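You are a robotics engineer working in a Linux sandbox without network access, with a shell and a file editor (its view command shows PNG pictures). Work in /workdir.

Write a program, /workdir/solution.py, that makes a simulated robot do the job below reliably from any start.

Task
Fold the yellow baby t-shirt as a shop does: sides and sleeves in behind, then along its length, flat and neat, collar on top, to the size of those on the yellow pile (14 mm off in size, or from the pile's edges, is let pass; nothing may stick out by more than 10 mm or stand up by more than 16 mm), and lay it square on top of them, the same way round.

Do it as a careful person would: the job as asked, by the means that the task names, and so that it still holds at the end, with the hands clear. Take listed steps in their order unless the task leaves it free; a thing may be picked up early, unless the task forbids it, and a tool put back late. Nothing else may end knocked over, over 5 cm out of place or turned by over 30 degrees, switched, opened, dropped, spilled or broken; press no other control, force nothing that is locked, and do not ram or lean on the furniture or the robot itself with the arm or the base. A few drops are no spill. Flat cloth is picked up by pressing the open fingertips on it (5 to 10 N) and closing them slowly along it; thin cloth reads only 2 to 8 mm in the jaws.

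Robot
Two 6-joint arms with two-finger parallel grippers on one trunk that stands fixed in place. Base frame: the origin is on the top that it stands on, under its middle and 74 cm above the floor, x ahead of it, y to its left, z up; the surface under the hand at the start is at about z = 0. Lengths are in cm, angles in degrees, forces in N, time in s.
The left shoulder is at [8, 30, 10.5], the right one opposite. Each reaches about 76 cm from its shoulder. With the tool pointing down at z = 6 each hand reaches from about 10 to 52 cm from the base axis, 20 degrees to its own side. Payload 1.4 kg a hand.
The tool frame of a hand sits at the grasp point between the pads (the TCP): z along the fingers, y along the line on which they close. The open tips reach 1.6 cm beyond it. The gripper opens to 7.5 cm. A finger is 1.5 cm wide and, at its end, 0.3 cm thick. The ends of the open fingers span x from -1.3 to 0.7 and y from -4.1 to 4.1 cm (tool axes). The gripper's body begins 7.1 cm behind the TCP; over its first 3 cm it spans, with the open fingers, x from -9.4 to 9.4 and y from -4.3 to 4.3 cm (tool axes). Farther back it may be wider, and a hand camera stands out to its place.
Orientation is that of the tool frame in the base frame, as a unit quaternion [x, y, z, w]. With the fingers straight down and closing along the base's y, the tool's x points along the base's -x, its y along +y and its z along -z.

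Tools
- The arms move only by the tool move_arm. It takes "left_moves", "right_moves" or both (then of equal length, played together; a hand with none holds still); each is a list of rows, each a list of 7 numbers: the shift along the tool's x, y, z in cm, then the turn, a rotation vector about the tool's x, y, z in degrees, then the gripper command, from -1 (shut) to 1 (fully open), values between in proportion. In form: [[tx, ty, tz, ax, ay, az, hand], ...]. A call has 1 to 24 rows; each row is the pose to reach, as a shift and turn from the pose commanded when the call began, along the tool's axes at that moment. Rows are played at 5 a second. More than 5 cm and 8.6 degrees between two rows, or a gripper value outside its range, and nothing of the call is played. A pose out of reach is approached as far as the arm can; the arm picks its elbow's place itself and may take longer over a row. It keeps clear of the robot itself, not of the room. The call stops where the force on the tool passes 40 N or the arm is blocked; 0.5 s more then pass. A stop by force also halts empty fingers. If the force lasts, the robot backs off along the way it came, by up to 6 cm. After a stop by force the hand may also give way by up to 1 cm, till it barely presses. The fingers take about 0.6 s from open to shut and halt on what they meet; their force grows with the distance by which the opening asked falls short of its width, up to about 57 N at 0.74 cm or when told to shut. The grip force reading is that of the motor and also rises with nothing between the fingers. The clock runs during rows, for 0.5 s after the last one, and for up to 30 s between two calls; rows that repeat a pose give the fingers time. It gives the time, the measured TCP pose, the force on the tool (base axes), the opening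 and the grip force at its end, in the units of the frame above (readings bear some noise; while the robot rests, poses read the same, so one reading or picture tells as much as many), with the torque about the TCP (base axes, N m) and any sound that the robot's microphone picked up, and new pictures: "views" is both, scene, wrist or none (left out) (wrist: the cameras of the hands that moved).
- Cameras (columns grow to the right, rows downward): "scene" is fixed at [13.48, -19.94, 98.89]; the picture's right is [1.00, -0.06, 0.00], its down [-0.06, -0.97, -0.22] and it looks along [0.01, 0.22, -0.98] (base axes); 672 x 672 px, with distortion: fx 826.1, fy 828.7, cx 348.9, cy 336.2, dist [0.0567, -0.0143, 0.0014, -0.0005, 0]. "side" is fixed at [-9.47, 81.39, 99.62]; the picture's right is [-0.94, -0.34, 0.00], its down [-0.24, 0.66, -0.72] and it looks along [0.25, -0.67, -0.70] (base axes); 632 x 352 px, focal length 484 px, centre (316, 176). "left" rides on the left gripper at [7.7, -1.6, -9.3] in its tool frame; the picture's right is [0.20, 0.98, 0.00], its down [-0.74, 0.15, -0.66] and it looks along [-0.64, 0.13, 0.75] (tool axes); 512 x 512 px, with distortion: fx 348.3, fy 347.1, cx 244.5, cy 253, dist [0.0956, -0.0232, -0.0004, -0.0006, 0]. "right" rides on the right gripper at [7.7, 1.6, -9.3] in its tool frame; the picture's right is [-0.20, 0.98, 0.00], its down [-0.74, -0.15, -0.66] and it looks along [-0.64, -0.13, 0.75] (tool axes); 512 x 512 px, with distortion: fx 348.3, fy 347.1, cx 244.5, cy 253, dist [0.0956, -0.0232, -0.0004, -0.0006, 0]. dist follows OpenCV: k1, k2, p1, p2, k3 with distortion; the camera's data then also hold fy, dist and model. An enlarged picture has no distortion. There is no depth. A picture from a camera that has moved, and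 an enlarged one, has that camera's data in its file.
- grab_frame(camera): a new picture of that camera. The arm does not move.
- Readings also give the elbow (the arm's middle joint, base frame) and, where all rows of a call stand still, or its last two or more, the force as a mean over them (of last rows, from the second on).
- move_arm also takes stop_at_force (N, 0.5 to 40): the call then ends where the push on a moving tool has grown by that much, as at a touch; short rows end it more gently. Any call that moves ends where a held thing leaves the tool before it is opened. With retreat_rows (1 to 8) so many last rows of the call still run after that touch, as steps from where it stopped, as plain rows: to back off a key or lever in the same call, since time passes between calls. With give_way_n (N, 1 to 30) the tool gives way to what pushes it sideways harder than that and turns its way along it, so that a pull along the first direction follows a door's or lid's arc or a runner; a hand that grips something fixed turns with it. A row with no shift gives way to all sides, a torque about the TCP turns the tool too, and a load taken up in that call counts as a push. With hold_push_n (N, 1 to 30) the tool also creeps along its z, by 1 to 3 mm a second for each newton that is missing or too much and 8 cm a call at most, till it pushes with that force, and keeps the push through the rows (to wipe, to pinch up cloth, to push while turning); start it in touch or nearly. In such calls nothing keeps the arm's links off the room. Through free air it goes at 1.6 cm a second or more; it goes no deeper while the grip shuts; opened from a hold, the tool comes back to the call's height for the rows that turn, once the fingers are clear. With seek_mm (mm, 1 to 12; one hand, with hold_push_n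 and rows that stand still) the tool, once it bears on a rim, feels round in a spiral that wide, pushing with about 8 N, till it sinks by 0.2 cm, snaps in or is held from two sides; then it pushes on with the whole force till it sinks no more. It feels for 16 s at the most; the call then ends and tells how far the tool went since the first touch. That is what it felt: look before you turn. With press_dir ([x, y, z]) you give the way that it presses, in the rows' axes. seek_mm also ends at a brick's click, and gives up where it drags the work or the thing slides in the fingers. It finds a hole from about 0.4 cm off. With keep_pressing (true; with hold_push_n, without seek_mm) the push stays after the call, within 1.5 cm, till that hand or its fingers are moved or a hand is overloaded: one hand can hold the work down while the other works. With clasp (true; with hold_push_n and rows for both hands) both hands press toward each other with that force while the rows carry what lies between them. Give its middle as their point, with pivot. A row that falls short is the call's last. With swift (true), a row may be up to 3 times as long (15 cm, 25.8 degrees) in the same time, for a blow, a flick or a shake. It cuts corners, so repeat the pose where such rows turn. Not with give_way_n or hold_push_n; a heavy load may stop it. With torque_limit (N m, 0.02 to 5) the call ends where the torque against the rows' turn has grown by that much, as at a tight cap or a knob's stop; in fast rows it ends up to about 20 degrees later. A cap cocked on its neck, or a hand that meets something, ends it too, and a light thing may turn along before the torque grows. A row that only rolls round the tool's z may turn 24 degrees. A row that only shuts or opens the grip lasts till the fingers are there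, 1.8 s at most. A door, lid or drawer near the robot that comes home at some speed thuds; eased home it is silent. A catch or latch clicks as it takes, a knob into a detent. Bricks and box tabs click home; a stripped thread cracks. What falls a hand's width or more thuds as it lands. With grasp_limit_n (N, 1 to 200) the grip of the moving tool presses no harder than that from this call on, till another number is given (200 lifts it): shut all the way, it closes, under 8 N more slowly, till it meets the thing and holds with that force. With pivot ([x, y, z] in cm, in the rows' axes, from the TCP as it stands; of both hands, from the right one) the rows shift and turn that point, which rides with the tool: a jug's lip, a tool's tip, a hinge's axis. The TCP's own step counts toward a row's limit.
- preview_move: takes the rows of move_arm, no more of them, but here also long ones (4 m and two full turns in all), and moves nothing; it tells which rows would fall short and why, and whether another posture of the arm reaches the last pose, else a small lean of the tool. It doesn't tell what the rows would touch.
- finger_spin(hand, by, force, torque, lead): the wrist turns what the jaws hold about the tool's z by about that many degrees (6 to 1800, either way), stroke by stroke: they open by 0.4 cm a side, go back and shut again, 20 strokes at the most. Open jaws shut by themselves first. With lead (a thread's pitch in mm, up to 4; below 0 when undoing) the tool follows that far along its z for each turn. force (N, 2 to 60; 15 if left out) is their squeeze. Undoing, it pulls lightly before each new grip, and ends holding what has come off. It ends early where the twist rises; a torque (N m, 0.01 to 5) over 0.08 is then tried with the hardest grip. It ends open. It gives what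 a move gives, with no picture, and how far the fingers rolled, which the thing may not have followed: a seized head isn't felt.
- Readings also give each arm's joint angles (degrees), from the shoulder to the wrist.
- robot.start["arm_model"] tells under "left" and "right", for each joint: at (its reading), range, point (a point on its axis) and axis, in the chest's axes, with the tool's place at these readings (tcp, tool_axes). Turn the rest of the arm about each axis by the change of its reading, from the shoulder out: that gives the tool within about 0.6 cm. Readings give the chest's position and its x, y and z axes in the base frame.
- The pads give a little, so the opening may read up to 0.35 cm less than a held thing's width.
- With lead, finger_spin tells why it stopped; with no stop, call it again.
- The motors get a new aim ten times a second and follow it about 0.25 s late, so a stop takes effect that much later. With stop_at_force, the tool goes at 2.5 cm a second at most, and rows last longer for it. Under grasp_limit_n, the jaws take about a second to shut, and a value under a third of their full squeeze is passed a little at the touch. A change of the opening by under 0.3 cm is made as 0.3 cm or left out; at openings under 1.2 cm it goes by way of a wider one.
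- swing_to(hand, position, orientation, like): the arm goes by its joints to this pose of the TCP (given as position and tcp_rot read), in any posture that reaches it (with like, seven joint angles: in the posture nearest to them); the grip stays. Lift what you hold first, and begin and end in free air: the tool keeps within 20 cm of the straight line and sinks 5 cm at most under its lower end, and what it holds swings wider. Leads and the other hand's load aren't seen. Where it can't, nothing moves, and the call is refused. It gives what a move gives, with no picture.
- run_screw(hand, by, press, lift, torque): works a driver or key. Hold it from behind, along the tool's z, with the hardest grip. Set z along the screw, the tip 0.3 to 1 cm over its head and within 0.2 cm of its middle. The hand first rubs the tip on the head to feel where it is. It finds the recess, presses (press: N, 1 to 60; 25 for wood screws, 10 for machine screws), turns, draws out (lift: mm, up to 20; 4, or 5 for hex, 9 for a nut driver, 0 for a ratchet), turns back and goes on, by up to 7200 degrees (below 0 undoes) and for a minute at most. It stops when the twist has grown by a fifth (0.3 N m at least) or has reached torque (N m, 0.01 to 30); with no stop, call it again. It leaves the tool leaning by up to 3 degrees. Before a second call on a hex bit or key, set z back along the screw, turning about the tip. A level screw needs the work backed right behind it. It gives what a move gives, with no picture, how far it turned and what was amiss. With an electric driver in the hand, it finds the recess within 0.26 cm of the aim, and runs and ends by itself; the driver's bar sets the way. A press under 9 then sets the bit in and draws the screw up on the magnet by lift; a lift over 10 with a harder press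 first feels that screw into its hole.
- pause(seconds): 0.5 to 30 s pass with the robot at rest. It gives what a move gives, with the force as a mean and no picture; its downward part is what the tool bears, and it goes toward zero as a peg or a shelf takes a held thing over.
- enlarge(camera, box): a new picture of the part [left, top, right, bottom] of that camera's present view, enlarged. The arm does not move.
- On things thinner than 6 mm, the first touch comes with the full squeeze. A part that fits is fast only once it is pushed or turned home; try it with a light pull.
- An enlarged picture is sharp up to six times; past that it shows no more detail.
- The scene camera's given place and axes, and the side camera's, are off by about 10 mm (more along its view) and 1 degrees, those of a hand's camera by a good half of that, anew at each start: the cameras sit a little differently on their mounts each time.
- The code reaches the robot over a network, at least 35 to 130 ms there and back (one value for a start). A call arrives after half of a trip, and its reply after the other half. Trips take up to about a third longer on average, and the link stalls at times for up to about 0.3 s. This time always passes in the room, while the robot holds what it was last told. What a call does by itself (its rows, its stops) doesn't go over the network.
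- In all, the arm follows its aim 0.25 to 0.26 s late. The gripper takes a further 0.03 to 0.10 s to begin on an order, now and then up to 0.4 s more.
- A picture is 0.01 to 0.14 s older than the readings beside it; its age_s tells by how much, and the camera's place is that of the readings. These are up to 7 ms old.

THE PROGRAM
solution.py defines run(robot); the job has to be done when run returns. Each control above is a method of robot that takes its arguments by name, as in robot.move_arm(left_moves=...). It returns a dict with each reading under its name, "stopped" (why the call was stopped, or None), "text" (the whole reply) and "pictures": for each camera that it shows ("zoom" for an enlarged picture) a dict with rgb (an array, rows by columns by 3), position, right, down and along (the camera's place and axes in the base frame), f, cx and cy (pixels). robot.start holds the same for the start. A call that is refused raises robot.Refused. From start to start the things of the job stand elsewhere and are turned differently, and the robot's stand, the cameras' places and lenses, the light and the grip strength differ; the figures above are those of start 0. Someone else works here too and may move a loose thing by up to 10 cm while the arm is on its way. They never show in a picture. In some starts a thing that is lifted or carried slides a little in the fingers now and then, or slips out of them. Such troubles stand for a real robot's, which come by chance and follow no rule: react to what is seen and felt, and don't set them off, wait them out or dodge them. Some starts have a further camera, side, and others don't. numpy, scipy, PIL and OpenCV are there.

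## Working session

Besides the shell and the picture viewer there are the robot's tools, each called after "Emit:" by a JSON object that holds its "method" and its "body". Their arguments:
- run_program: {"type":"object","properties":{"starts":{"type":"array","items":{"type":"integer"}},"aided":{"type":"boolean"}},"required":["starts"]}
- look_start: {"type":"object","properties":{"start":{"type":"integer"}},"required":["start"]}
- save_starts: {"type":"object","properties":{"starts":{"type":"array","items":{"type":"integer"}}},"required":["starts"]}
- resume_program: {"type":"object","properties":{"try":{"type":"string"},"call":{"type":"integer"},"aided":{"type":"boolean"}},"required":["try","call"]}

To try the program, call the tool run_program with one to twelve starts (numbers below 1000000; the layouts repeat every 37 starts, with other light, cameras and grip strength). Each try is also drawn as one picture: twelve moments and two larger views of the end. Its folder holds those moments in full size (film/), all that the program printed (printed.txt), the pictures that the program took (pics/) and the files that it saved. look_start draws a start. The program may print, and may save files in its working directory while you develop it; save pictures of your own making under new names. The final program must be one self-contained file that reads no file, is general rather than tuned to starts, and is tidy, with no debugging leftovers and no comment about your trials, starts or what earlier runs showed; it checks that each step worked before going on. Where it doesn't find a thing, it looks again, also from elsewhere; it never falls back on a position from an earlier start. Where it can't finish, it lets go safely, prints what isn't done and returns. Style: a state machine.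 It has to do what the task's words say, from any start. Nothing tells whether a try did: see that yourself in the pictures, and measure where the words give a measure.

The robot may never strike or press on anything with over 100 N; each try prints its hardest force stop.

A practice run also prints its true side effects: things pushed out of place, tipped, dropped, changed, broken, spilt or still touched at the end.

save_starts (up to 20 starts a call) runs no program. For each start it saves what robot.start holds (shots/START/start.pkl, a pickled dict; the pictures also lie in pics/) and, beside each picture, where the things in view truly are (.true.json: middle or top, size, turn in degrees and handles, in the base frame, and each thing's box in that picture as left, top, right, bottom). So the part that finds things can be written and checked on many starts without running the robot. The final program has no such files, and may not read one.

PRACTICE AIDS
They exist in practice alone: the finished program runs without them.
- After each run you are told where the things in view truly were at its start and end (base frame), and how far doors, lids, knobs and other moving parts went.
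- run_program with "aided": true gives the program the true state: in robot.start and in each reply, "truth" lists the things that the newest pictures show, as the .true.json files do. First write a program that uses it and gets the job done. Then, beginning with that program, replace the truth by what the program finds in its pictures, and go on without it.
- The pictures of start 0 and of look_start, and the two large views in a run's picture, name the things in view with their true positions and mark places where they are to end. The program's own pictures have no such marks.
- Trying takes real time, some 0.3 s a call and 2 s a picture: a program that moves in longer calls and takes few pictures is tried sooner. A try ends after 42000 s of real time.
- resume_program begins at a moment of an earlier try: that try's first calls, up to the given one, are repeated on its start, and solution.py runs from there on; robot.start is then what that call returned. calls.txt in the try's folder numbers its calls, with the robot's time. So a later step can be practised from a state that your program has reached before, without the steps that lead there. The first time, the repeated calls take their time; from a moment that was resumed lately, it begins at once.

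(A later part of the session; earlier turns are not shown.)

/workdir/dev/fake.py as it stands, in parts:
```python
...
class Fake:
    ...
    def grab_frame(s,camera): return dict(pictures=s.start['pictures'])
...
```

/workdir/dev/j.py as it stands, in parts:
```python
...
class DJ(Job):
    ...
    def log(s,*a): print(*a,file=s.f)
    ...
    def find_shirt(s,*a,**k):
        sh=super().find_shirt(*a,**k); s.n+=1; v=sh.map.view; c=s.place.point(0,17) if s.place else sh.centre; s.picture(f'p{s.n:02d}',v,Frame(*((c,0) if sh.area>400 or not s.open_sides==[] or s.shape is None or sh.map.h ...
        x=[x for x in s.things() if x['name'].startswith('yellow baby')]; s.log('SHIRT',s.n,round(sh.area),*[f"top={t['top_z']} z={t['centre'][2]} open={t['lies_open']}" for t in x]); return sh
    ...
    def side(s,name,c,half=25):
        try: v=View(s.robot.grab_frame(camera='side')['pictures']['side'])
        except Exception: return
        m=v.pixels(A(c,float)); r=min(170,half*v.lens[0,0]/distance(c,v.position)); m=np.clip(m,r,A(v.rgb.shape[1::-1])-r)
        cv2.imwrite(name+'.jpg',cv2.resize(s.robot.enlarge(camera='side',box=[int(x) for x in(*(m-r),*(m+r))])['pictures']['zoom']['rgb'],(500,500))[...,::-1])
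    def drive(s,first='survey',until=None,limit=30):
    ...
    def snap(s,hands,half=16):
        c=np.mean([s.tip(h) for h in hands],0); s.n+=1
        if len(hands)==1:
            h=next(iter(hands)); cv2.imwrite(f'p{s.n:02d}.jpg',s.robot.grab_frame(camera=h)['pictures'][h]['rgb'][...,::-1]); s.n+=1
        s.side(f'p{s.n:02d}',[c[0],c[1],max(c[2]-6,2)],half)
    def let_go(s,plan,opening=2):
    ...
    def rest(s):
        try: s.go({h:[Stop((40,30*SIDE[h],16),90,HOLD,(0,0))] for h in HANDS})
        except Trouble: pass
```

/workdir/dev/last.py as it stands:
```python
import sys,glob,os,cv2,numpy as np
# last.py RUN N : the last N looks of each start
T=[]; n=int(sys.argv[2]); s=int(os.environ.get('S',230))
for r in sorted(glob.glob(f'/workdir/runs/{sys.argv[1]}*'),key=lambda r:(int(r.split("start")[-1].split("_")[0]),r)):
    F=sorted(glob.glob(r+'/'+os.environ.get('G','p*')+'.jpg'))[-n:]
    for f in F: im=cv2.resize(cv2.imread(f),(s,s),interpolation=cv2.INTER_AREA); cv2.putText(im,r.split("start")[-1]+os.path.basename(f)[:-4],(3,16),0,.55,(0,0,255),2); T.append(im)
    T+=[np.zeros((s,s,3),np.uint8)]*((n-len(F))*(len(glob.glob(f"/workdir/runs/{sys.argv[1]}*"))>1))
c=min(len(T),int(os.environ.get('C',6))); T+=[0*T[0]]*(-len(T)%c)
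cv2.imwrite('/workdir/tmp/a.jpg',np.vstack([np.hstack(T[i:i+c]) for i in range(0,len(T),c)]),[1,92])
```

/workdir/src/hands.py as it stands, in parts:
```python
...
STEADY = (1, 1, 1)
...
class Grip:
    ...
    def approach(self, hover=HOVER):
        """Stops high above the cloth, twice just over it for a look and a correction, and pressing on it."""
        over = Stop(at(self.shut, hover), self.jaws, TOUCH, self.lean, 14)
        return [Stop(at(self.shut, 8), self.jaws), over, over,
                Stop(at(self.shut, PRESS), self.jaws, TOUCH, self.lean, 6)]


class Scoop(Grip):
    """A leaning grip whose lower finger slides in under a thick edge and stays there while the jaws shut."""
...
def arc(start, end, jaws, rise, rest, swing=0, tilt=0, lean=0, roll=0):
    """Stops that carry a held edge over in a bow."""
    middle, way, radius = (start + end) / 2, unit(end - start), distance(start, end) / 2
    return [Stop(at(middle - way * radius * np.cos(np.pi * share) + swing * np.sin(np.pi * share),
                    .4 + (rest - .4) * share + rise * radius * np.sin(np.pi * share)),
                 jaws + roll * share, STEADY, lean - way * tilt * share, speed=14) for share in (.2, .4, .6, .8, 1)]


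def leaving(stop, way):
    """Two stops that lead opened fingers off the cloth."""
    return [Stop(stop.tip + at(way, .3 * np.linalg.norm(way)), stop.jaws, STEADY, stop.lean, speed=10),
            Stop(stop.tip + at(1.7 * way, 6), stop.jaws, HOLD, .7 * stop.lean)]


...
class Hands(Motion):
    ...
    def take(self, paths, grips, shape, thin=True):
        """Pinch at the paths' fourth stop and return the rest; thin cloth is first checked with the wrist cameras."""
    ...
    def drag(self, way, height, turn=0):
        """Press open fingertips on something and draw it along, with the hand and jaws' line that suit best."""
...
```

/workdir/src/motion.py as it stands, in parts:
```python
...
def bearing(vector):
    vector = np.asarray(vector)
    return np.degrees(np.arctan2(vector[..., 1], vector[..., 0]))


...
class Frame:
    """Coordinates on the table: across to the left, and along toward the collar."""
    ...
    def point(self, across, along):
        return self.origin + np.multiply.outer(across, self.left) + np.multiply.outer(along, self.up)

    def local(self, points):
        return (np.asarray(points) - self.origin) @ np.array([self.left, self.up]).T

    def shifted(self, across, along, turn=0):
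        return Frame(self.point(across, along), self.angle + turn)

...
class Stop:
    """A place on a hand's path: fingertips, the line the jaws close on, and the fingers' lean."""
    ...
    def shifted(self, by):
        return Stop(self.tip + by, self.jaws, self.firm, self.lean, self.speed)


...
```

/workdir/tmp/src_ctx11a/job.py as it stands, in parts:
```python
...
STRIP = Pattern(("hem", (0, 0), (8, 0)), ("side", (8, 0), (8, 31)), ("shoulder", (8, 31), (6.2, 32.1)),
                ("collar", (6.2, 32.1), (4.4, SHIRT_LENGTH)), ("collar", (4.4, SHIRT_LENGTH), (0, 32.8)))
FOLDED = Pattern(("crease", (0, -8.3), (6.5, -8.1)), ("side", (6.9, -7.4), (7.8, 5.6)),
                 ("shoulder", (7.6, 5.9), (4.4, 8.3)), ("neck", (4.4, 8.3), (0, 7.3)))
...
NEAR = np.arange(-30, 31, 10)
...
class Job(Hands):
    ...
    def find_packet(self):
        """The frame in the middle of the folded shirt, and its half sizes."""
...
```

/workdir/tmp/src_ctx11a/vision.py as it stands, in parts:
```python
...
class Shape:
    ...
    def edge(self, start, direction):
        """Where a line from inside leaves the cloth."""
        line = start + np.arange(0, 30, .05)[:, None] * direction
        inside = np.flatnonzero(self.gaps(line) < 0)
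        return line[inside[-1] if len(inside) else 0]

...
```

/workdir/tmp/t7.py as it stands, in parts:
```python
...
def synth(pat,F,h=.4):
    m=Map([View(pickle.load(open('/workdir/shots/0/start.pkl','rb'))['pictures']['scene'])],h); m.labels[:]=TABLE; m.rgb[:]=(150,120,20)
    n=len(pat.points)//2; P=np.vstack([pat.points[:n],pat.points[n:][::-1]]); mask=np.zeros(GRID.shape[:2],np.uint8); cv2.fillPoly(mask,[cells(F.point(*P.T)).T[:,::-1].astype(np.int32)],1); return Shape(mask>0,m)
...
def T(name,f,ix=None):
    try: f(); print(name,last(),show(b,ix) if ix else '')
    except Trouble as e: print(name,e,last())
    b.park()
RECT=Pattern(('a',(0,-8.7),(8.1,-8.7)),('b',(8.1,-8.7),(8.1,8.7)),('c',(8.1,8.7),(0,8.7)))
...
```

View /workdir/tmp/a.jpg

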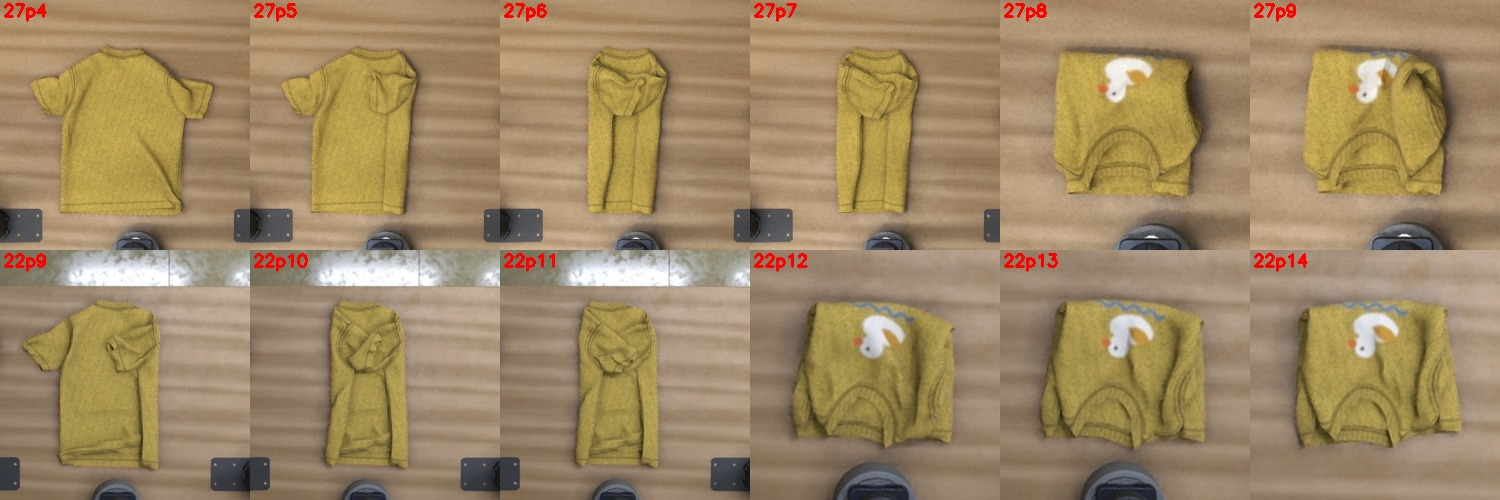

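```bash
cd /workdir && sed -n '/def fold_length/,/def check_stack/p' tmp/src_ctx10a/job.py; grep -n "^SIDE_CREASE\|^STATION\|^PATS" tmp/src_ctx10a/job.py; sed -n 97,200p runs/086_start27/log.txt | cut -c1-230; cat tmp/t7.py
```

```text
    def fold_length(self):
        """Take both shoulders and lay the collar half over the hem half."""
        shape = self.shape = self.find_shirt(.7)
        strip = STRIP.fit(shape, NEAR)
        top = strip.local(shape.outline)[:, 1].max()
        levels = top - np.arange(3, 6, .2)
        widths = np.array([[shape.reach(strip, sign, level - .2, level + .2) - shape.reach(strip, sign, top - 9, top - 7)
                            for sign in (1, -1)] for level in levels])
        along = levels[np.argmax(np.r_[widths[:-1].min(1) > -.8, True])] - .8
        self.log("NOTE grip", round(top - along, 1))
        grips, paths = side_grips(shape, strip, along, 2.6, 4), {}
        for hand, grip in grips.items():
            inward = -SIDE[hand] * strip.left
            end = grip.shut - (2 * (along - top + COLLAR_PART) - .8) * strip.up
            paths[hand] = grip.approach(3.5) + [Stop(at(grip.shut, 1), grip.jaws, STEADY, 35 * inward, speed=9)]
            paths[hand] += arc(grip.shut, end, bearing(inward), .6, 2.2, lean=55 * inward, roll=-180 * SIDE[hand])
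            paths[hand] += leaving(paths[hand][-1], -2 * inward)
        self.let_go(self.take(paths, grips, shape, thin=False))
        self.frame = strip.shifted(0, top - COLLAR_PART - PILE_HALF[1], 180)
        return self.press

    def find_packet(self):
        """The frame in the middle of the folded shirt, and its half sizes."""
        shape = self.shape = self.find_shirt(PACKET_HEIGHT - .5)
        frame = FOLDED.fit(shape, self.frame.angle + np.arange(-40, 41, 10))
        outline = frame.local(shape.outline)
        low, high = outline.min(0), outline.max(0)
        self.frame = frame.shifted(*(low + high) / 2)
        self.log("NOTE K", (high - low).round(1), round(self.frame.angle))
        return self.frame, (high - low) / 2

    def press(self):
        """Pat the folds down."""
        packet, _ = self.find_packet()
        self.dab(packet, PATS, 0, WIDE)
        return self.turn_packet

    def turn_packet(self):
        """Slide the folded shirt to where both hands can take it, its collar toward the same end as the pile's."""
        packet, _ = self.find_packet()
        goal = Frame(BESIDE_PILE * [1, np.sign(self.home.origin[1])], self.pile.angle - wrap(self.pile.angle, 180))
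        turn = wrap(goal.angle - packet.angle)
        if abs(turn) < 20 and distance(packet.origin, goal.origin) < 3:
            return self.fetch_pile
        turn = np.clip(1.1 * turn, -110, 110)
        self.drag([packet.origin, goal.origin], .2, turn)
        self.frame = Frame(goal.origin, packet.angle + turn)
        return self.turn_packet

    def fetch_pile(self):
        """Slide the pile to where both hands reach it."""
        self.find_pile()
        station = STATION * [1, np.sign(self.home.origin[1])]
        if distance(self.pile.origin, station) < 2.5:
            return self.stack
        self.move_pile(station)
        return self.fetch_pile

    def stack(self):
        """Lift the folded shirt by both sides and lay it on the pile."""
        packet, _ = self.find_packet()
        pile, turn = self.pile, wrap(self.pile.angle - packet.angle)
        between = Frame((packet.origin + pile.origin) / 2, packet.angle + turn / 2)
        grips, paths = side_grips(self.shape, packet, 1, 2.8, 5), {}
        for hand, grip in grips.items():
            across, along = packet.local(grip.shut)
            paths[hand] = grip.approach(3.8) + [
                Stop(at(frame.point(across, along + ahead), height), grip.jaws + wrap(frame.angle - packet.angle), firm,
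                     -np.sign(across) * lean * frame.left, speed)
                for frame, ahead, height, lean, firm, speed in (
                    (packet, 0, 3, 20, STEADY, 8), (packet, 0, 10, 35, HOLD, 12), (between, 1, 14, 35, LOOSE, 14),
                    (pile, 2, 14, 35, LOOSE, 12), (pile, 2, 12, 35, HOLD, 4), (pile, 0, PILE_HEIGHT + 1.6, 35, HOLD, 6))]
            paths[hand] += leaving(paths[hand][-1], 1.5 * np.sign(across) * pile.left)
        self.let_go(self.take(paths, grips, self.shape, thin=False), 3.5)
        self.pile_top = PILE_HEIGHT + PACKET_HEIGHT
        return self.check_stack

    def check_stack(self):
17:SIDE_CREASE, HALF_WIDTH, COLLAR_PART = 9.2, 8, 17.4
19:PATS = [(across * (-1) ** row, along) for row, along in enumerate((0, -3.3, -6.3, 3, 5.5)) for across in (2.7, -2.7)]
23:STATION, BESIDE_PILE = np.array([28, 22]), np.array([30, -5])
STATE fold_length call 56
  plan cost=1 clash=-1.3
  #57 t=145 w=556 |l [14.9 50.1 13.8] d=[-0.1  0.1 -0.2] [66.  1.  2.] o=2.57 f=2.5
SHIRT 7 505 top=2.7 z=0.7 open=0.54
NOTE grip 4.6
  plan cost=25 clash=-0.9
  #59 t=149 w=562 |l [38.8  9.4  3.5] d=[-0.1 -0.1  0. ] [ 8. -8.  0.] o=3.98 f=-0.3 |r [37.9 -5.6  3.4] d=[ 0.  -0.1 -0.1] [-16.   8.   0.] o=3.98 f=1.1
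  plan cost=21 clash=-0.9
  #61 t=152 w=570 |l [38.8  9.3  0.4] d=[-0.1 -0.2  1.2] [ 8. -8.  0.] o=3.98 f=7.3 |r [38.  -5.3  0.4] d=[0.2 0.2 1.2] [-16.   8.   0.] o=3.96 f=7.6
  #62 t=152 w=582 |l [38.6  8.4  0.4] d=[-0.4 -0.1  1.2] [ 8. -8.  0.] o=0.38 f=3.3 |r [38.4 -4.1  0.4] d=[0.3 0.4 1.2] [-16.   8.   0.] o=0.21 f=3.2
PINCH calls 1 ('l', 0.38) ('r', 0.21)
  #64 t=160 w=663 |l [14.2 10.2  2.3] d=[-0.   0.   0.1] [-154.  -12.  -47.] o=0.35 f=2.2 |r [13.3 -2.7  2.3] d=[-0.   0.1  0.1] [176.   4.  39.] o=0.2 f=1.4
  #65 t=161 w=671 |l [14.2 10.2  2.3] d=[-0.1  0.   0.1] [-154.  -12.  -47.] o=2.05 f=0.5 |r [13.3 -2.8  2.2] d=[-0.  0. -0.] [176.   4.  39.] o=2.0 f=0.2
  #66 t=163 w=680 |l [14.5 13.6  8. ] d=[-0.  -0.  -0.2] [-169.   -3.  -22.] o=2.05 f=-4.1 |r [13.2 -6.1  8. ] d=[ 0.   0.1 -0.2] [176.   3.  30.] o=2.0 f=-3.6
STATE press call 66
  plan cost=3 clash=-1.6
  #68 t=170 w=685 |l [14.9 49.8 13.8] d=[-0.1 -0.2 -0.2] [-9.  1.  2.] o=2.05 f=-0.7 |r [ 15.  -49.8  13.8] d=[ 0.   0.2 -0.2] [24.  1. -2.] o=2.0 f=-0.1
SHIRT 8 267 top=5.0 z=1.6 open=0.29
NOTE K [17.6 17. ] 177
  plan cost=3 clash=-1.5
  #73 t=192 w=820 |l [11.3  6.4  4.3] d=[-0.2  0.2 -0.2] [-3.  0.  0.] o=7.5 f=-2.6
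STATE turn_packet call 73
  plan cost=0 clash=-2.5
  #74 t=196 w=823 |l [14.8 50.1 13.8] d=[-0.2  0.1 -0.2] [66.  1.  2.] o=7.5 f=-2.4
SHIRT 9 264 top=4.9 z=1.3 open=0.29
NOTE K [17.  17.2] 176
  plan cost=0 clash=-3.2
  #77 t=206 w=880 |l [29.7  5.   7.8] d=[-0.3 -0.  -0.4] [-111.    0.    0.] o=7.5 f=-2.6
STATE turn_packet call 77
  plan cost=2 clash=-3.3
  #78 t=210 w=884 |l [15.1 50.3 14.2] d=[0.1 0.3 0.2] [-24.   9.   2.] o=7.5 f=0.0
SHIRT 10 258 top=4.6 z=1.3 open=0.3
NOTE K [17.1 16.9] 72
  plan cost=0 clash=-4.8
  #81 t=220 w=929 |l [29.9  4.9  7.7] d=[-0.1 -0.1 -0.5] [-87.   0.   0.] o=7.5 f=-2.7
STATE turn_packet call 81
  plan cost=1 clash=-3.3
  #82 t=224 w=932 |l [15.1 50.4 13.8] d=[ 0.1  0.4 -0.2] [-24.   9.   2.] o=7.5 f=0.4
SHIRT 11 259 top=4.7 z=1.2 open=0.3
NOTE K [17.6 16.9] 9
STATE fetch_pile call 83
PILE [ 30.7 -32.9] 329 ([30.9, -32.8, 5.0], -33.0)
  plan cost=0 clash=-2.5
  #85 t=230 w=943 |r [ 28.  -22.2  12.7] d=[ 0.  -0.2 -0.3] [6. 0. 0.] o=7.46 f=-2.0
  plan cost=0 clash=-2.6
  #86 t=233 w=946 |r [ 15.1 -50.1  14. ] d=[ 0.1 -0.1 -0. ] [-66.   1.  -2.] o=7.46 f=2.8
PILE [ 28.4 -23.7] 328 ([28.6, -23.5, 5.0], -33.0)
STATE fetch_pile call 87
PILE [ 28.4 -23.7] 328 ([28.6, -23.5, 5.0], -33.0)
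STATE stack call 88
SHIRT 12 259 top=4.7 z=1.2 open=0.3
NOTE K [17.6 16.9] 9
  plan cost=7 clash=-1.6
  #90 t=240 w=954 |l [30.4 12.6  4. ] d=[-0.1 -0.   0.2] [21.  0.  0.] o=5.01 f=1.3 |r [32.9 -3.8  3.9] d=[-0.   0.2  0.1] [-3. -8.  0.] o=4.97 f=-0.8
  plan cost=6 clash=-1.8
  #92 t=242 w=966 |l [30.4 12.5  0.4] d=[ 0.  -0.1  1.2] [21.  0.  0.] o=4.99 f=9.1 |r [32.8 -3.6  0.8] d=[-0.1  0.3  1.6] [-3. -8.  0.] o=4.95 f=9.4
  #93 t=243 w=989 |l [30.9 11.2  0.4] d=[ 0.1 -0.3  1.2] [21.  0.  0.] o=0.42 f=7.6 |r [32.7 -2.1  0.8] d=[-0.3  0.7  1.6] [-3. -8.  0.] o=0.36 f=6.5
PINCH calls 1 ('l', 0.42) ('r', 0.36)
  #95 t=250 w=1095 |l [ 33.6 -18.3   8.1] d=[0.3 0.  0.5] [-20. -10. -38.] o=0.39 f=2.3 |r [ 25.8 -30.5   7.7] d=[ 0.1 -0.   0.1] [-44.  18.  30.] o=0.35 f=1.3
  #96 t=251 w=1117 |l [ 33.4 -18.3   8. ] d=[ 0.2 -0.   0.4] [-20. -10. -38.] o=3.48 f=0.4 |r [ 25.7 -30.5   7.6] d=[ 0. -0.  0.] [-44.  18.  30.] o=3.45 f=-0.3
  #97 t=252 w=1136 |l [ 34.8 -16.1  13.8] d=[0.1 0.  0.2] [-20.  -4. -38.] o=3.48 f=-2.4 |r [ 24.5 -32.7  13.4] d=[ 0.1 -0.  -0.2] [-44.  14.  21.] o=3.45 f=-1.7
STATE check_stack call 97
  plan cost=3 clash=-1.8
  #99 t=259 w=1153 |l [15.3 50.4 14. ] d=[ 0.3  0.4 -0. ] [96.  9.  2.] o=3.48 f=2.6 |r [ 15.  -49.7  13.9] d=[-0.   0.3 -0.1] [-66.   1.  -2.] o=3.45 f=0.2
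STACK laid [{'name': 'yellow baby t-shirt', 'centre': [29.5, -21.1, 7.5], 'corners': [[23.7, -30.9, 7.7], [29.6, -33.9, 7.1], [39.7, -18.3, 5.8], [34.5, -12.0, 1.8]], 'top_z': 12.2, 'own_corners': [[38.8, -21.5, 6.2], [33.9, -13.1
STATE smooth call 102
  plan cost=1 clash=-2.4
  #106 t=280 w=1419 |r [ 31.5 -28.7  10.3] d=[-0.1  0.2 -0.2] [-32.   0.   0.] o=7.45 f=-3.0
STATE put_back call 106
  plan cost=0 clash=-2.6
  #107 t=282 w=1422 |r [ 15.  -50.   13.7] d=[-0.   0.  -0.3] [-66.   1.  -2.] o=7.45 f=-0.4
STACK back [{'name': 'yellow baby t-shirt', 'centre': [29.3, -21.2, 7.1], 'corners': [[23.1, -29.8, 7.3], [29.1, -35.1, 6.3], [39.5, -18.6, 3.8], [34.0, -12.1, 1.1]], 'top_z': 11.2, 'own_corners': [[39.4, -21.8, 5.5], [33.4, -13.2
  plan cost=0 clash=-2.4
  #111 t=288 w=1465 |r [ 30.7 -23.8  13.6] d=[-0.1  0.3 -0.5] [14.  2.  1.] o=7.45 f=-3.0
  plan cost=0 clash=-2.5
  #112 t=291 w=1478 |r [ 15.  -50.1  14. ] d=[ 0.  -0.1  0. ] [-66.   1.  -2.] o=7.45 f=-1.3
  plan cost=3 clash=-1.4
  #114 t=294 w=1483 |r [ 31.6 -27.   17.8] d=[ 0.1  0.  -0.2] [-77.   8.  16.] o=7.45 f=-0.4
  plan cost=4 clash=-2.8
  #115 t=295 w=1485 |r [ 29.9 -27.6  17.8] d=[ 0.   0.2 -0.2] [-78.  17.  32.] o=7.45 f=1.8
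  plan cost=4 clash=-2.8
  #116 t=296 w=1487 |r [ 29.6 -26.3  17.9] d=[ 0.   0.2 -0.1] [-74.  15.  31.] o=7.45 f=1.7
  plan cost=4 clash=-2.9
  #117 t=298 w=1489 |r [ 29.3 -25.6  17.8] d=[-0.   0.3 -0.2] [-73.  14.  31.] o=7.45 f=0.0
  plan cost=4 clash=-3.0
  #118 t=299 w=1491 |r [ 29.5 -25.8  18. ] d=[-0.1  0.3 -0. ] [-73.  15.  31.] o=7.45 f=1.8
  plan cost=4 clash=-3.0
  #119 t=300 w=1493 |r [ 29.6 -25.9  17.9] d=[-0.1  0.3 -0.1] [-74.  15.  31.] o=7.45 f=1.0
  plan cost=2 clash=-1.5
  #120 t=302 w=1496 |l [22.9 50.2 18.1] d=[-0.   0.1  0.1] [133.  31.  -8.] o=7.49 f=2.4
  plan cost=2 clash=-1.6
  #121 t=305 w=1500 |r [ 23.  -49.9  18. ] d=[ 0.   0.2 -0. ] [-133.   31.    8.] o=7.45 f=-2.9
  plan cost=4 clash=-1.5
  #122 t=308 w=1502 |l [24.8 35.3 18.1] d=[0.1 0.3 0.1] [ 96.  27. -16.] o=7.49 f=1.3
  plan cost=4 clash=-1.5
  #123 t=310 w=1505 |r [ 24.7 -35.2  17.9] d=[ 0.  -0.3 -0.1] [-96.  27.  16.] o=7.45 f=-1.6
  plan cost=4 clash=-1.2
  #124 t=311 w=1507 |r [ 26.4 -31.7  17.7] d=[-0.2 -0.  -0.3] [-86.  22.  24.] o=7.45 f=-1.5
  plan cost=4 clash=-1.6
  #125 t=312 w=1509 |r [ 27.8 -27.1  17.8] d=[-0.2  0.1 -0.2] [-75.  15.  32.] o=7.45 f=-1.3
TROUBLE the pile is not found
  #126 t=314 w=1511 |l [24.7 35.2 18.1] d=[0.  0.2 0.1] [ 96.  27. -16.] o=3.99 f=0.5 |r [ 27.8 -27.1  17.9] d=[-0.2  0.1 -0.1] [-75.  15.  32.] o=3.95 f=-0.6
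STATE put_back call 126
  plan cost=1 clash=-1.4
import sys; sys.path.insert(0,'/workdir/dev')
from fake import *
def synth(pat,F,h=.4):
    m=Map([View(pickle.load(open('/workdir/shots/0/start.pkl','rb'))['pictures']['scene'])],h); m.labels[:]=TABLE; m.rgb[:]=(150,120,20)
    n=len(pat.points)//2; P=np.vstack([pat.points[:n],pat.points[n:][::-1]]); mask=np.zeros(GRID.shape[:2],np.uint8); cv2.fillPoly(mask,[cells(F.point(*P.T)).T[:,::-1].astype(np.int32)],1); return Shape(mask>0,m)
def last(n=1): return [l.strip()[5:40] for l in open('log.txt') if 'plan' in l][-n:]
def show(b,ix): return [[b.last.nodes[h][b.last.marks[i]][3:].round().astype(int).tolist() for i in ix] for h in b.last.nodes]
def T(name,f,ix=None):
    try: f(); print(name,last(),show(b,ix) if ix else '')
    except Trouble as e: print(name,e,last())
    b.park()
RECT=Pattern(('a',(0,-8.7),(8.1,-8.7)),('b',(8.1,-8.7),(8.1,8.7)),('c',(8.1,8.7),(0,8.7)))
b=DJ(Fake(28)); b.pile=b.home=Frame((26,33),170); b.edge=45; b.confirm=lambda s:None; b.offset=lambda h,s:0; b.find_pile=lambda **k:0
if __name__=='__main__':
  for x,y in((8,-3),(10,3)):
    F=b.place=Frame((x,y),0); b.park(); b.find_shirt=lambda *a:synth(FLAT,F); T('side',lambda:b.look_over()()); T('respread',b.spread,(1,))
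    b.frame=Frame((45,y),180); b.shape=synth(FLAT,b.frame); T('turn',b.turn_over,(1,-3))
    b.frame=F; b.find_shirt=lambda *a:synth(STRIP,F); T('pats',b.press_sides); T('length',b.fold_length,(1,2,5,-3))
  for s,base in((1,180),(-1,0)):
    for a in(-38,0,38):
      b.pile=Frame(STATION*[1,s],base+a); K=b.frame=Frame(BESIDE_PILE*[1,s],base); b.find_shirt=lambda *a:synth(RECT,K); b.pile_top=6; T(f'stack{s,a}',b.stack,(1,-3))
  for p in((16,50),(19,54),(34,40),(22,-32)):
      b.pile=Frame(p,180); T(f'fetch{p}',lambda:b.move_pile(STATION*[1,np.sign(p[1])]),(2,-2))
```

```bash
cd /workdir && cat > dev/k.py <<'E'
"""scoop study"""
from j import *
def scoops(shape,frame,along,depth,opening,lean):
    return {h:Scoop(shape.edge(frame.point(0,along),frame.side(h)*frame.left),-frame.side(h)*frame.left,depth,opening,lean) for h in HANDS}
class K(DJ):
    lean=45; depth=2.2; w=5
    def snap(s,hands,half=16):
        for h in hands:
            s.n+=1; cv2.imwrite(f'p{s.n:02d}.jpg',s.robot.grab_frame(camera=h)['pictures'][h]['rgb'][...,::-1])
    def collar_over(s):
        shape=s.shape=s.find_shirt(.7); strip=STRIP.fit(shape,NEAR); top=strip.local(shape.outline)[:,1].max(); along=top-4.8
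        grips,paths=scoops(shape,strip,along,s.depth,s.w,s.lean),{}
        for hand,grip in grips.items():
            inward=grip.inward; end=grip.shut-(2*(along-top+17.4)-.8)*strip.up
            paths[hand]=grip.approach(2.5)+[Stop(at(grip.shut,1),grip.jaws,STEADY,s.lean*inward,speed=9)]
            paths[hand]+=arc(grip.shut,end,bearing(inward),.6,2.2,lean=55*inward,roll=-180*SIDE[hand])
            paths[hand]+=leaving(paths[hand][-1],-2.5*inward)
        s.let_go(s.take(paths,grips,shape,thin=False))
        s.frame=strip.shifted(0,top-17.4-PILE_HALF[1],180)
        return s.press
    def trial(s):
        """scoop at mid sides, lift, look, put down"""
        packet,_=s.find_packet(); grips,paths=scoops(s.shape,packet,1,s.depth,s.w,s.lean),{}
        for hand,g in grips.items():
            paths[hand]=g.approach(2.5)+[Stop(at(g.shut,z),g.jaws,STEADY,s.lean*g.inward,9) for z in(8,.3)]
            paths[hand]+=leaving(paths[hand][-1],-2.5*g.inward)
        s.let_go(s.take(paths,grips,s.shape,thin=False)); s.find_packet()
E
cat > solution.py <<'E'
import sys; sys.path.insert(0,'/workdir/dev')
from k import *
import job
def run(robot):
    job.PACKET=FOLDED
    b=K(robot,'086_start27/fold_length_56'); b.n=0; b.watch=dict(collar_over=(3,-3),trial=(4,))
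    try:
        b.astray={'left'}
        b.drive('collar_over',until='press'); b.find_packet(); b.drag([b.frame.origin,np.array([28,0])],.2); b.frame=Frame((28,0),180); b.drive('trial')
    except Exception: b.log(traceback.format_exc()); print('CRASH')
    b.rest()
E
mkdir -p tmp/dry && cd tmp/dry && cat > ../t9.py <<'E'
from t7 import *
from k import K
b.__class__=K
for lean in (30,45,55):
    b.lean=lean; F=b.place=b.frame=Frame((9,0),0); b.find_shirt=lambda *a:synth(STRIP,F); T('collar',b.collar_over,(1,2,4,-3))
    P=b.frame=Frame((28,0),180); b.find_shirt=lambda *a:synth(RECT,P); T('trial',b.trial,(1,2,-3))
E
python3 ../t9.py
```

```text
collar ['cost=9 clash=-1.7'] [[[0, 0, -30], [0, 0, -30], [-72, 0, -47], [-180, 0, -39]], [[0, 0, 30], [0, 0, 30], [72, 0, 55], [180, 0, 39]]]
trial ['cost=1 clash=-3.2'] [[[0, 0, -30], [0, 0, -30], [0, 0, -30]], [[0, 0, 30], [0, 0, 30], [0, 0, 30]]]
collar ['cost=10 clash=-1.1'] [[[0, 0, -45], [0, 0, -45], [-72, 0, -47], [-180, 0, -39]], [[0, 0, 45], [0, 0, 45], [72, 0, 55], [180, 0, 39]]]
trial ['cost=5 clash=-1.0'] [[[-15, 0, -45], [0, 0, -45], [0, 0, -45]], [[0, 0, 45], [0, 0, 45], [0, 0, 45]]]
collar ['cost=15 clash=-1.1'] [[[-15, 0, -55], [0, 0, -55], [-72, 0, -47], [-180, 0, -39]], [[15, 0, 55], [0, 0, 55], [72, 0, 55], [180, 0, 39]]]
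trial ['cost=21 clash=-1.1'] [[[-30, -8, -47], [0, 0, -47], [-15, 0, -47]], [[15, 0, 55], [0, 0, 55], [0, 0, 47]]]
```

Emit:
{"method": "resume_program", "body": {"try": "086_start27", "call": 56, "aided": true}}

```text
start 27: the program ran to its end; ended at 228 s after 45 calls; force stops 3, the hardest at 40 N; side effects: tee pile was pushed out of place; picture: runs/090_start27/film.png
truly, at the start (base frame, cm): yellow baby t-shirt middle [17.8, 2.9, 1.7], its own corners (two of the hem, then the upper outer ends) [[21.2, 5.6, 0.2], [17.1, 5.1, 0.2], [19.8, -7.1, 0.2], [11.0, 6.1, 1.2]], the middle of its top edge [20.7, 11.2, 0.3], 35% lying open; folded baby t-shirt middle [31.0, -23.9, 5.0], turned -124.0 degrees; folded baby t-shirt middle [30.6, -24.7, 3.0], turned -123.0 degrees; folded baby t-shirt middle [31.4, -24.3, 1.0], turned -125.0 degrees
truly, at the end (base frame, cm): yellow baby t-shirt middle [29.0, 0.8, 1.4], its own corners (two of the hem, then the upper outer ends) [[19.7, -3.3, 0.5], [19.8, 5.8, 0.6], [33.6, 3.4, 0.8], [28.9, -0.6, 1.3]], the middle of its top edge [20.9, 1.6, 0.6], 30% lying open; folded baby t-shirt middle [30.9, -32.8, 5.0], turned -123.0 degrees; folded baby t-shirt middle [30.5, -33.6, 3.0], turned -122.0 degrees; folded baby t-shirt middle [31.3, -33.2, 1.0], turned -124.0 degrees; camomile sample pack middle [24.5, 54.5, 1.2], turned -88.0 degrees
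truly, parts that move: teal sample box inner wall turns from 90 (shut) to 0 (open) degrees: -0 at the start, -0 to -0 on the way, -0 at the end; teal sample box front wall turns from 90 (shut) to 0 (open) degrees: -0 at the start, -0 to -0 on the way, -0 at the end; teal sample box left side turns from 90 (shut) to 0 (open) degrees: 0 at the start, 0 to 0 on the way, 0 at the end
TROUBLE trial stopped in row 3 (left hand): the force on the tool passed its limit at 40 N (th
TROUBLE trial stopped in row 3 (right hand): the force on the tool passed its limit at 40 N (t
TROUBLE trial stopped in row 3 (right hand): the force on the tool passed its limit at 40 N (t
```

```bash
cd /workdir && cut -c1-250 runs/090_start27/log.txt; S=330 C=4 python3 dev/last.py 090 12
```

```text
STATE collar_over call 56
  plan cost=1 clash=-1.5
  #57 t=145 w=4 |l [14.9 50.1 13.8] d=[-0.1  0.1 -0.2] [66.  9.  2.] o=2.57 f=-1.0
SHIRT 1 505 top=2.7 z=0.7 open=0.54
  plan cost=15 clash=-1.0
  #60 t=151 w=10 |l [38.6  9.3  4.5] d=[-0.  -0.   0.2] [ -4.  -3. -45.] o=4.98 f=0.9 |r [37.5 -5.3  3.9] d=[-0.   0.  -0.4] [-4.  3. 45.] o=4.98 f=1.3
  plan cost=14 clash=-1.0
  #62 t=153 w=14 |l [38.6  9.2  1.8] d=[-0.1 -0.2  0.9] [ -4.  -3. -45.] o=4.97 f=6.1 |r [37.6 -5.2  1.9] d=[0.  0.1 0.9] [-4.  3. 45.] o=4.97 f=5.4
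  #63 t=154 w=18 |l [39.   7.   1.8] d=[0.6 0.9 0.8] [ -4.  -3. -45.] o=4.98 f=5.2 |r [38.3 -2.8  1.9] d=[ 0.5 -0.7  0.9] [-4.  3. 45.] o=4.97 f=4.6
  #64 t=156 w=29 |l [38.6  7.2  0.4] d=[ 0.  -0.7  1.2] [ -4.  -3. -45.] o=0.39 f=3.9 |r [38.  -3.1  0.5] d=[0.4 0.7 1.3] [-4.  3. 45.] o=0.22 f=3.2
PINCH calls 2 ('l', 0.39) ('r', 0.22)
  #65 t=158 w=44 |l [36.2  8.   5. ] d=[-0.  -0.1 -0.1] [-40.  -4. -55.] o=0.38 f=-1.6 |r [35.3 -3.7  4.8] d=[-0.1 -0.  -0.3] [32.  4. 55.] o=0.23 f=-0.2
  #68 t=163 w=88 |l [14.4  9.8  2.4] d=[0.2 0.1 0.2] [-169.  -12.  -39.] o=0.36 f=1.1 |r [13.5 -1.9  2.5] d=[0.1 0.2 0.3] [176.  -4.  47.] o=0.22 f=1.6
  #71 t=164 w=103 |l [14.4  9.8  2.4] d=[0.2 0.1 0.2] [-169.  -12.  -39.] o=1.96 f=1.3 |r [13.5 -1.8  2.4] d=[0.1 0.3 0.2] [176.  -4.  47.] o=2.02 f=1.1
  #72 t=166 w=114 |l [14.6 13.9  8.1] d=[ 0.1  0.  -0.1] [-169.   -3.  -22.] o=1.96 f=-2.5 |r [12.9 -6.4  8. ] d=[-0.2 -0.  -0.2] [176.  -5.  30.] o=2.02 f=-3.1
STATE press call 72
  plan cost=4 clash=-1.8
  #73 t=172 w=118 |l [14.9 49.9 13.9] d=[-0.1 -0.1 -0.1] [-24.   9.   2.] o=1.96 f=0.7 |r [ 15.1 -49.8  14. ] d=[ 0.1  0.2 -0. ] [24.  9. -2.] o=2.02 f=3.1
SHIRT 6 273 top=5.1 z=1.6 open=0.3
NOTE K [18.2 17.6] 179
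  plan cost=0 clash=-2.0
  #76 t=181 w=155 |l [27.9  0.1  7.7] d=[-0.1  0.1 -0.5] [-60.   0.   0.] o=7.5 f=-2.8
STATE trial call 76
  plan cost=2 clash=-1.8
  #77 t=185 w=160 |l [14.8 50.3 14. ] d=[-0.2  0.3 -0. ] [-24.   9.   2.] o=7.5 f=2.8
SHIRT 7 276 top=5.1 z=1.5 open=0.3
NOTE K [17.9 17.6] 180
  plan cost=7 clash=-0.9
  #79 t=191 w=167 |l [26.6  8.6  4.5] d=[ 0.1 -0.1  0.2] [ -0.  -0. -45.] o=5.01 f=1.5 |r [26.5 -7.4  4.3] d=[ 0. -0.  0.] [-0.  0. 45.] o=5.02 f=3.3
  plan cost=6 clash=-0.9
  #81 t=193 w=172 |l [26.4  8.6  1.7] d=[-0.1 -0.1  0.7] [ -0.  -0. -45.] o=4.99 f=6.8 |r [26.4 -7.4  2. ] d=[-0. -0.  1.] [15.  0. 45.] o=5.01 f=10.7
  #82 t=194 w=178 |l [26.6  8.   1.8] d=[0. 0. 0.] [  1.  -0. -45.] o=5.01 f=-0.2 |r [26.5 -7.   2.1] d=[0. 0. 0.] [12.  0. 45.] o=5.02 f=0.1
PINCH calls 1 ('l', 5.01) ('r', 5.02)
TROUBLE stopped in row 3 (left hand): the force on the tool passed its limit at 40 N (the readings are from after the stop); the commanded pose is now the measured one
  #83 t=195 w=184 |l [26.6  8.   1.8] d=[ 0. -0. -0.] [  1.  -0. -45.] o=4.0 f=-1.0 |r [26.6 -7.   2.1] d=[ 0.1  0.1 -0. ] [12.  0. 45.] o=4.02 f=1.3
STATE trial call 83
  plan cost=1 clash=-1.5
  #84 t=200 w=197 |l [15.1 50.  14. ] d=[0.1 0.  0. ] [66.  9.  2.] o=4.0 f=3.8 |r [ 15.6 -50.   13.3] d=[ 0.6 -0.  -0.7] [-66.   9.  -2.] o=4.02 f=-0.2
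SHIRT 8 276 top=5.1 z=1.5 open=0.3
NOTE K [17.8 17.6] 180
  plan cost=7 clash=-0.9
  #88 t=207 w=203 |l [26.7  8.7  4.5] d=[ 0.1 -0.   0.2] [ -0.  -0. -45.] o=5.01 f=2.0 |r [26.4 -7.3  4.3] d=[0.  0.  0.1] [-0.  0. 45.] o=5.02 f=1.4
  plan cost=6 clash=-0.9
  #90 t=209 w=208 |l [26.5  8.7  1.8] d=[ 0.  -0.   0.8] [ -0.  -0. -45.] o=4.99 f=5.1 |r [26.4 -7.3  2. ] d=[-0.   0.1  1. ] [15.  0. 45.] o=4.99 f=9.5
  #91 t=210 w=213 |l [26.9  7.7  1.7] d=[0. 0. 0.] [  1.   1. -45.] o=5.01 f=-2.5 |r [26.6 -6.7  2.1] d=[0. 0. 0.] [12.  1. 45.] o=5.02 f=-0.1
PINCH calls 1 ('l', 5.01) ('r', 5.02)
TROUBLE stopped in row 3 (right hand): the force on the tool passed its limit at 40 N (the readings are from after the stop); the commanded pose is now the measured one
  #92 t=211 w=218 |l [26.9  7.8  1.7] d=[-0.   0.1  0. ] [  1.   1. -45.] o=4.0 f=0.0 |r [26.6 -6.7  2. ] d=[ 0. -0. -0.] [12.  1. 45.] o=4.02 f=-0.9
STATE trial call 92
  plan cost=1 clash=-1.6
  #93 t=215 w=229 |l [15.1 50.3 13.6] d=[ 0.1  0.3 -0.4] [66.  9.  2.] o=4.0 f=1.0 |r [ 15.1 -50.   13.9] d=[ 0.1  0.  -0.1] [-66.   9.  -2.] o=4.02 f=1.3
SHIRT 9 276 top=5.1 z=1.4 open=0.3
NOTE K [18.1 17.6] 180
  plan cost=7 clash=-0.9
  #97 t=223 w=236 |l [26.6  8.9  4.4] d=[ 0.1 -0.   0.1] [ -0.  -0. -45.] o=5.01 f=1.1 |r [26.4 -7.2  4.5] d=[-0.   0.1  0.2] [-0.  0. 45.] o=5.02 f=1.7
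  plan cost=6 clash=-0.9
  #99 t=224 w=240 |l [26.5  8.9  1.7] d=[ 0.  -0.   0.8] [ -0.  -0. -45.] o=4.98 f=8.2 |r [26.4 -7.3  2. ] d=[-0.   0.1  1. ] [15.  0. 45.] o=5.01 f=8.0
  #100 t=226 w=245 |l [27.   7.1  1.7] d=[0. 0. 0.] [  1.   1. -45.] o=4.99 f=-0.2 |r [26.9 -5.9  2.1] d=[0. 0. 0.] [13.  1. 45.] o=5.02 f=0.3
PINCH calls 1 ('l', 4.99) ('r', 5.02)
TROUBLE stopped in row 3 (right hand): the force on the tool passed its limit at 40 N (the readings are from after the stop); the commanded pose is now the measured one
  plan cost=1 clash=-2.9
  #101 t=228 w=250 |l [40.1 30.  16. ] d=[ 0.1 -0.   0. ] [ 0. 14.  0.] o=5.01 f=-4.2 |r [ 40.1 -30.   15.9] d=[ 0.1  0.  -0.1] [-0. 14.  0.] o=5.02 f=-4.5
```

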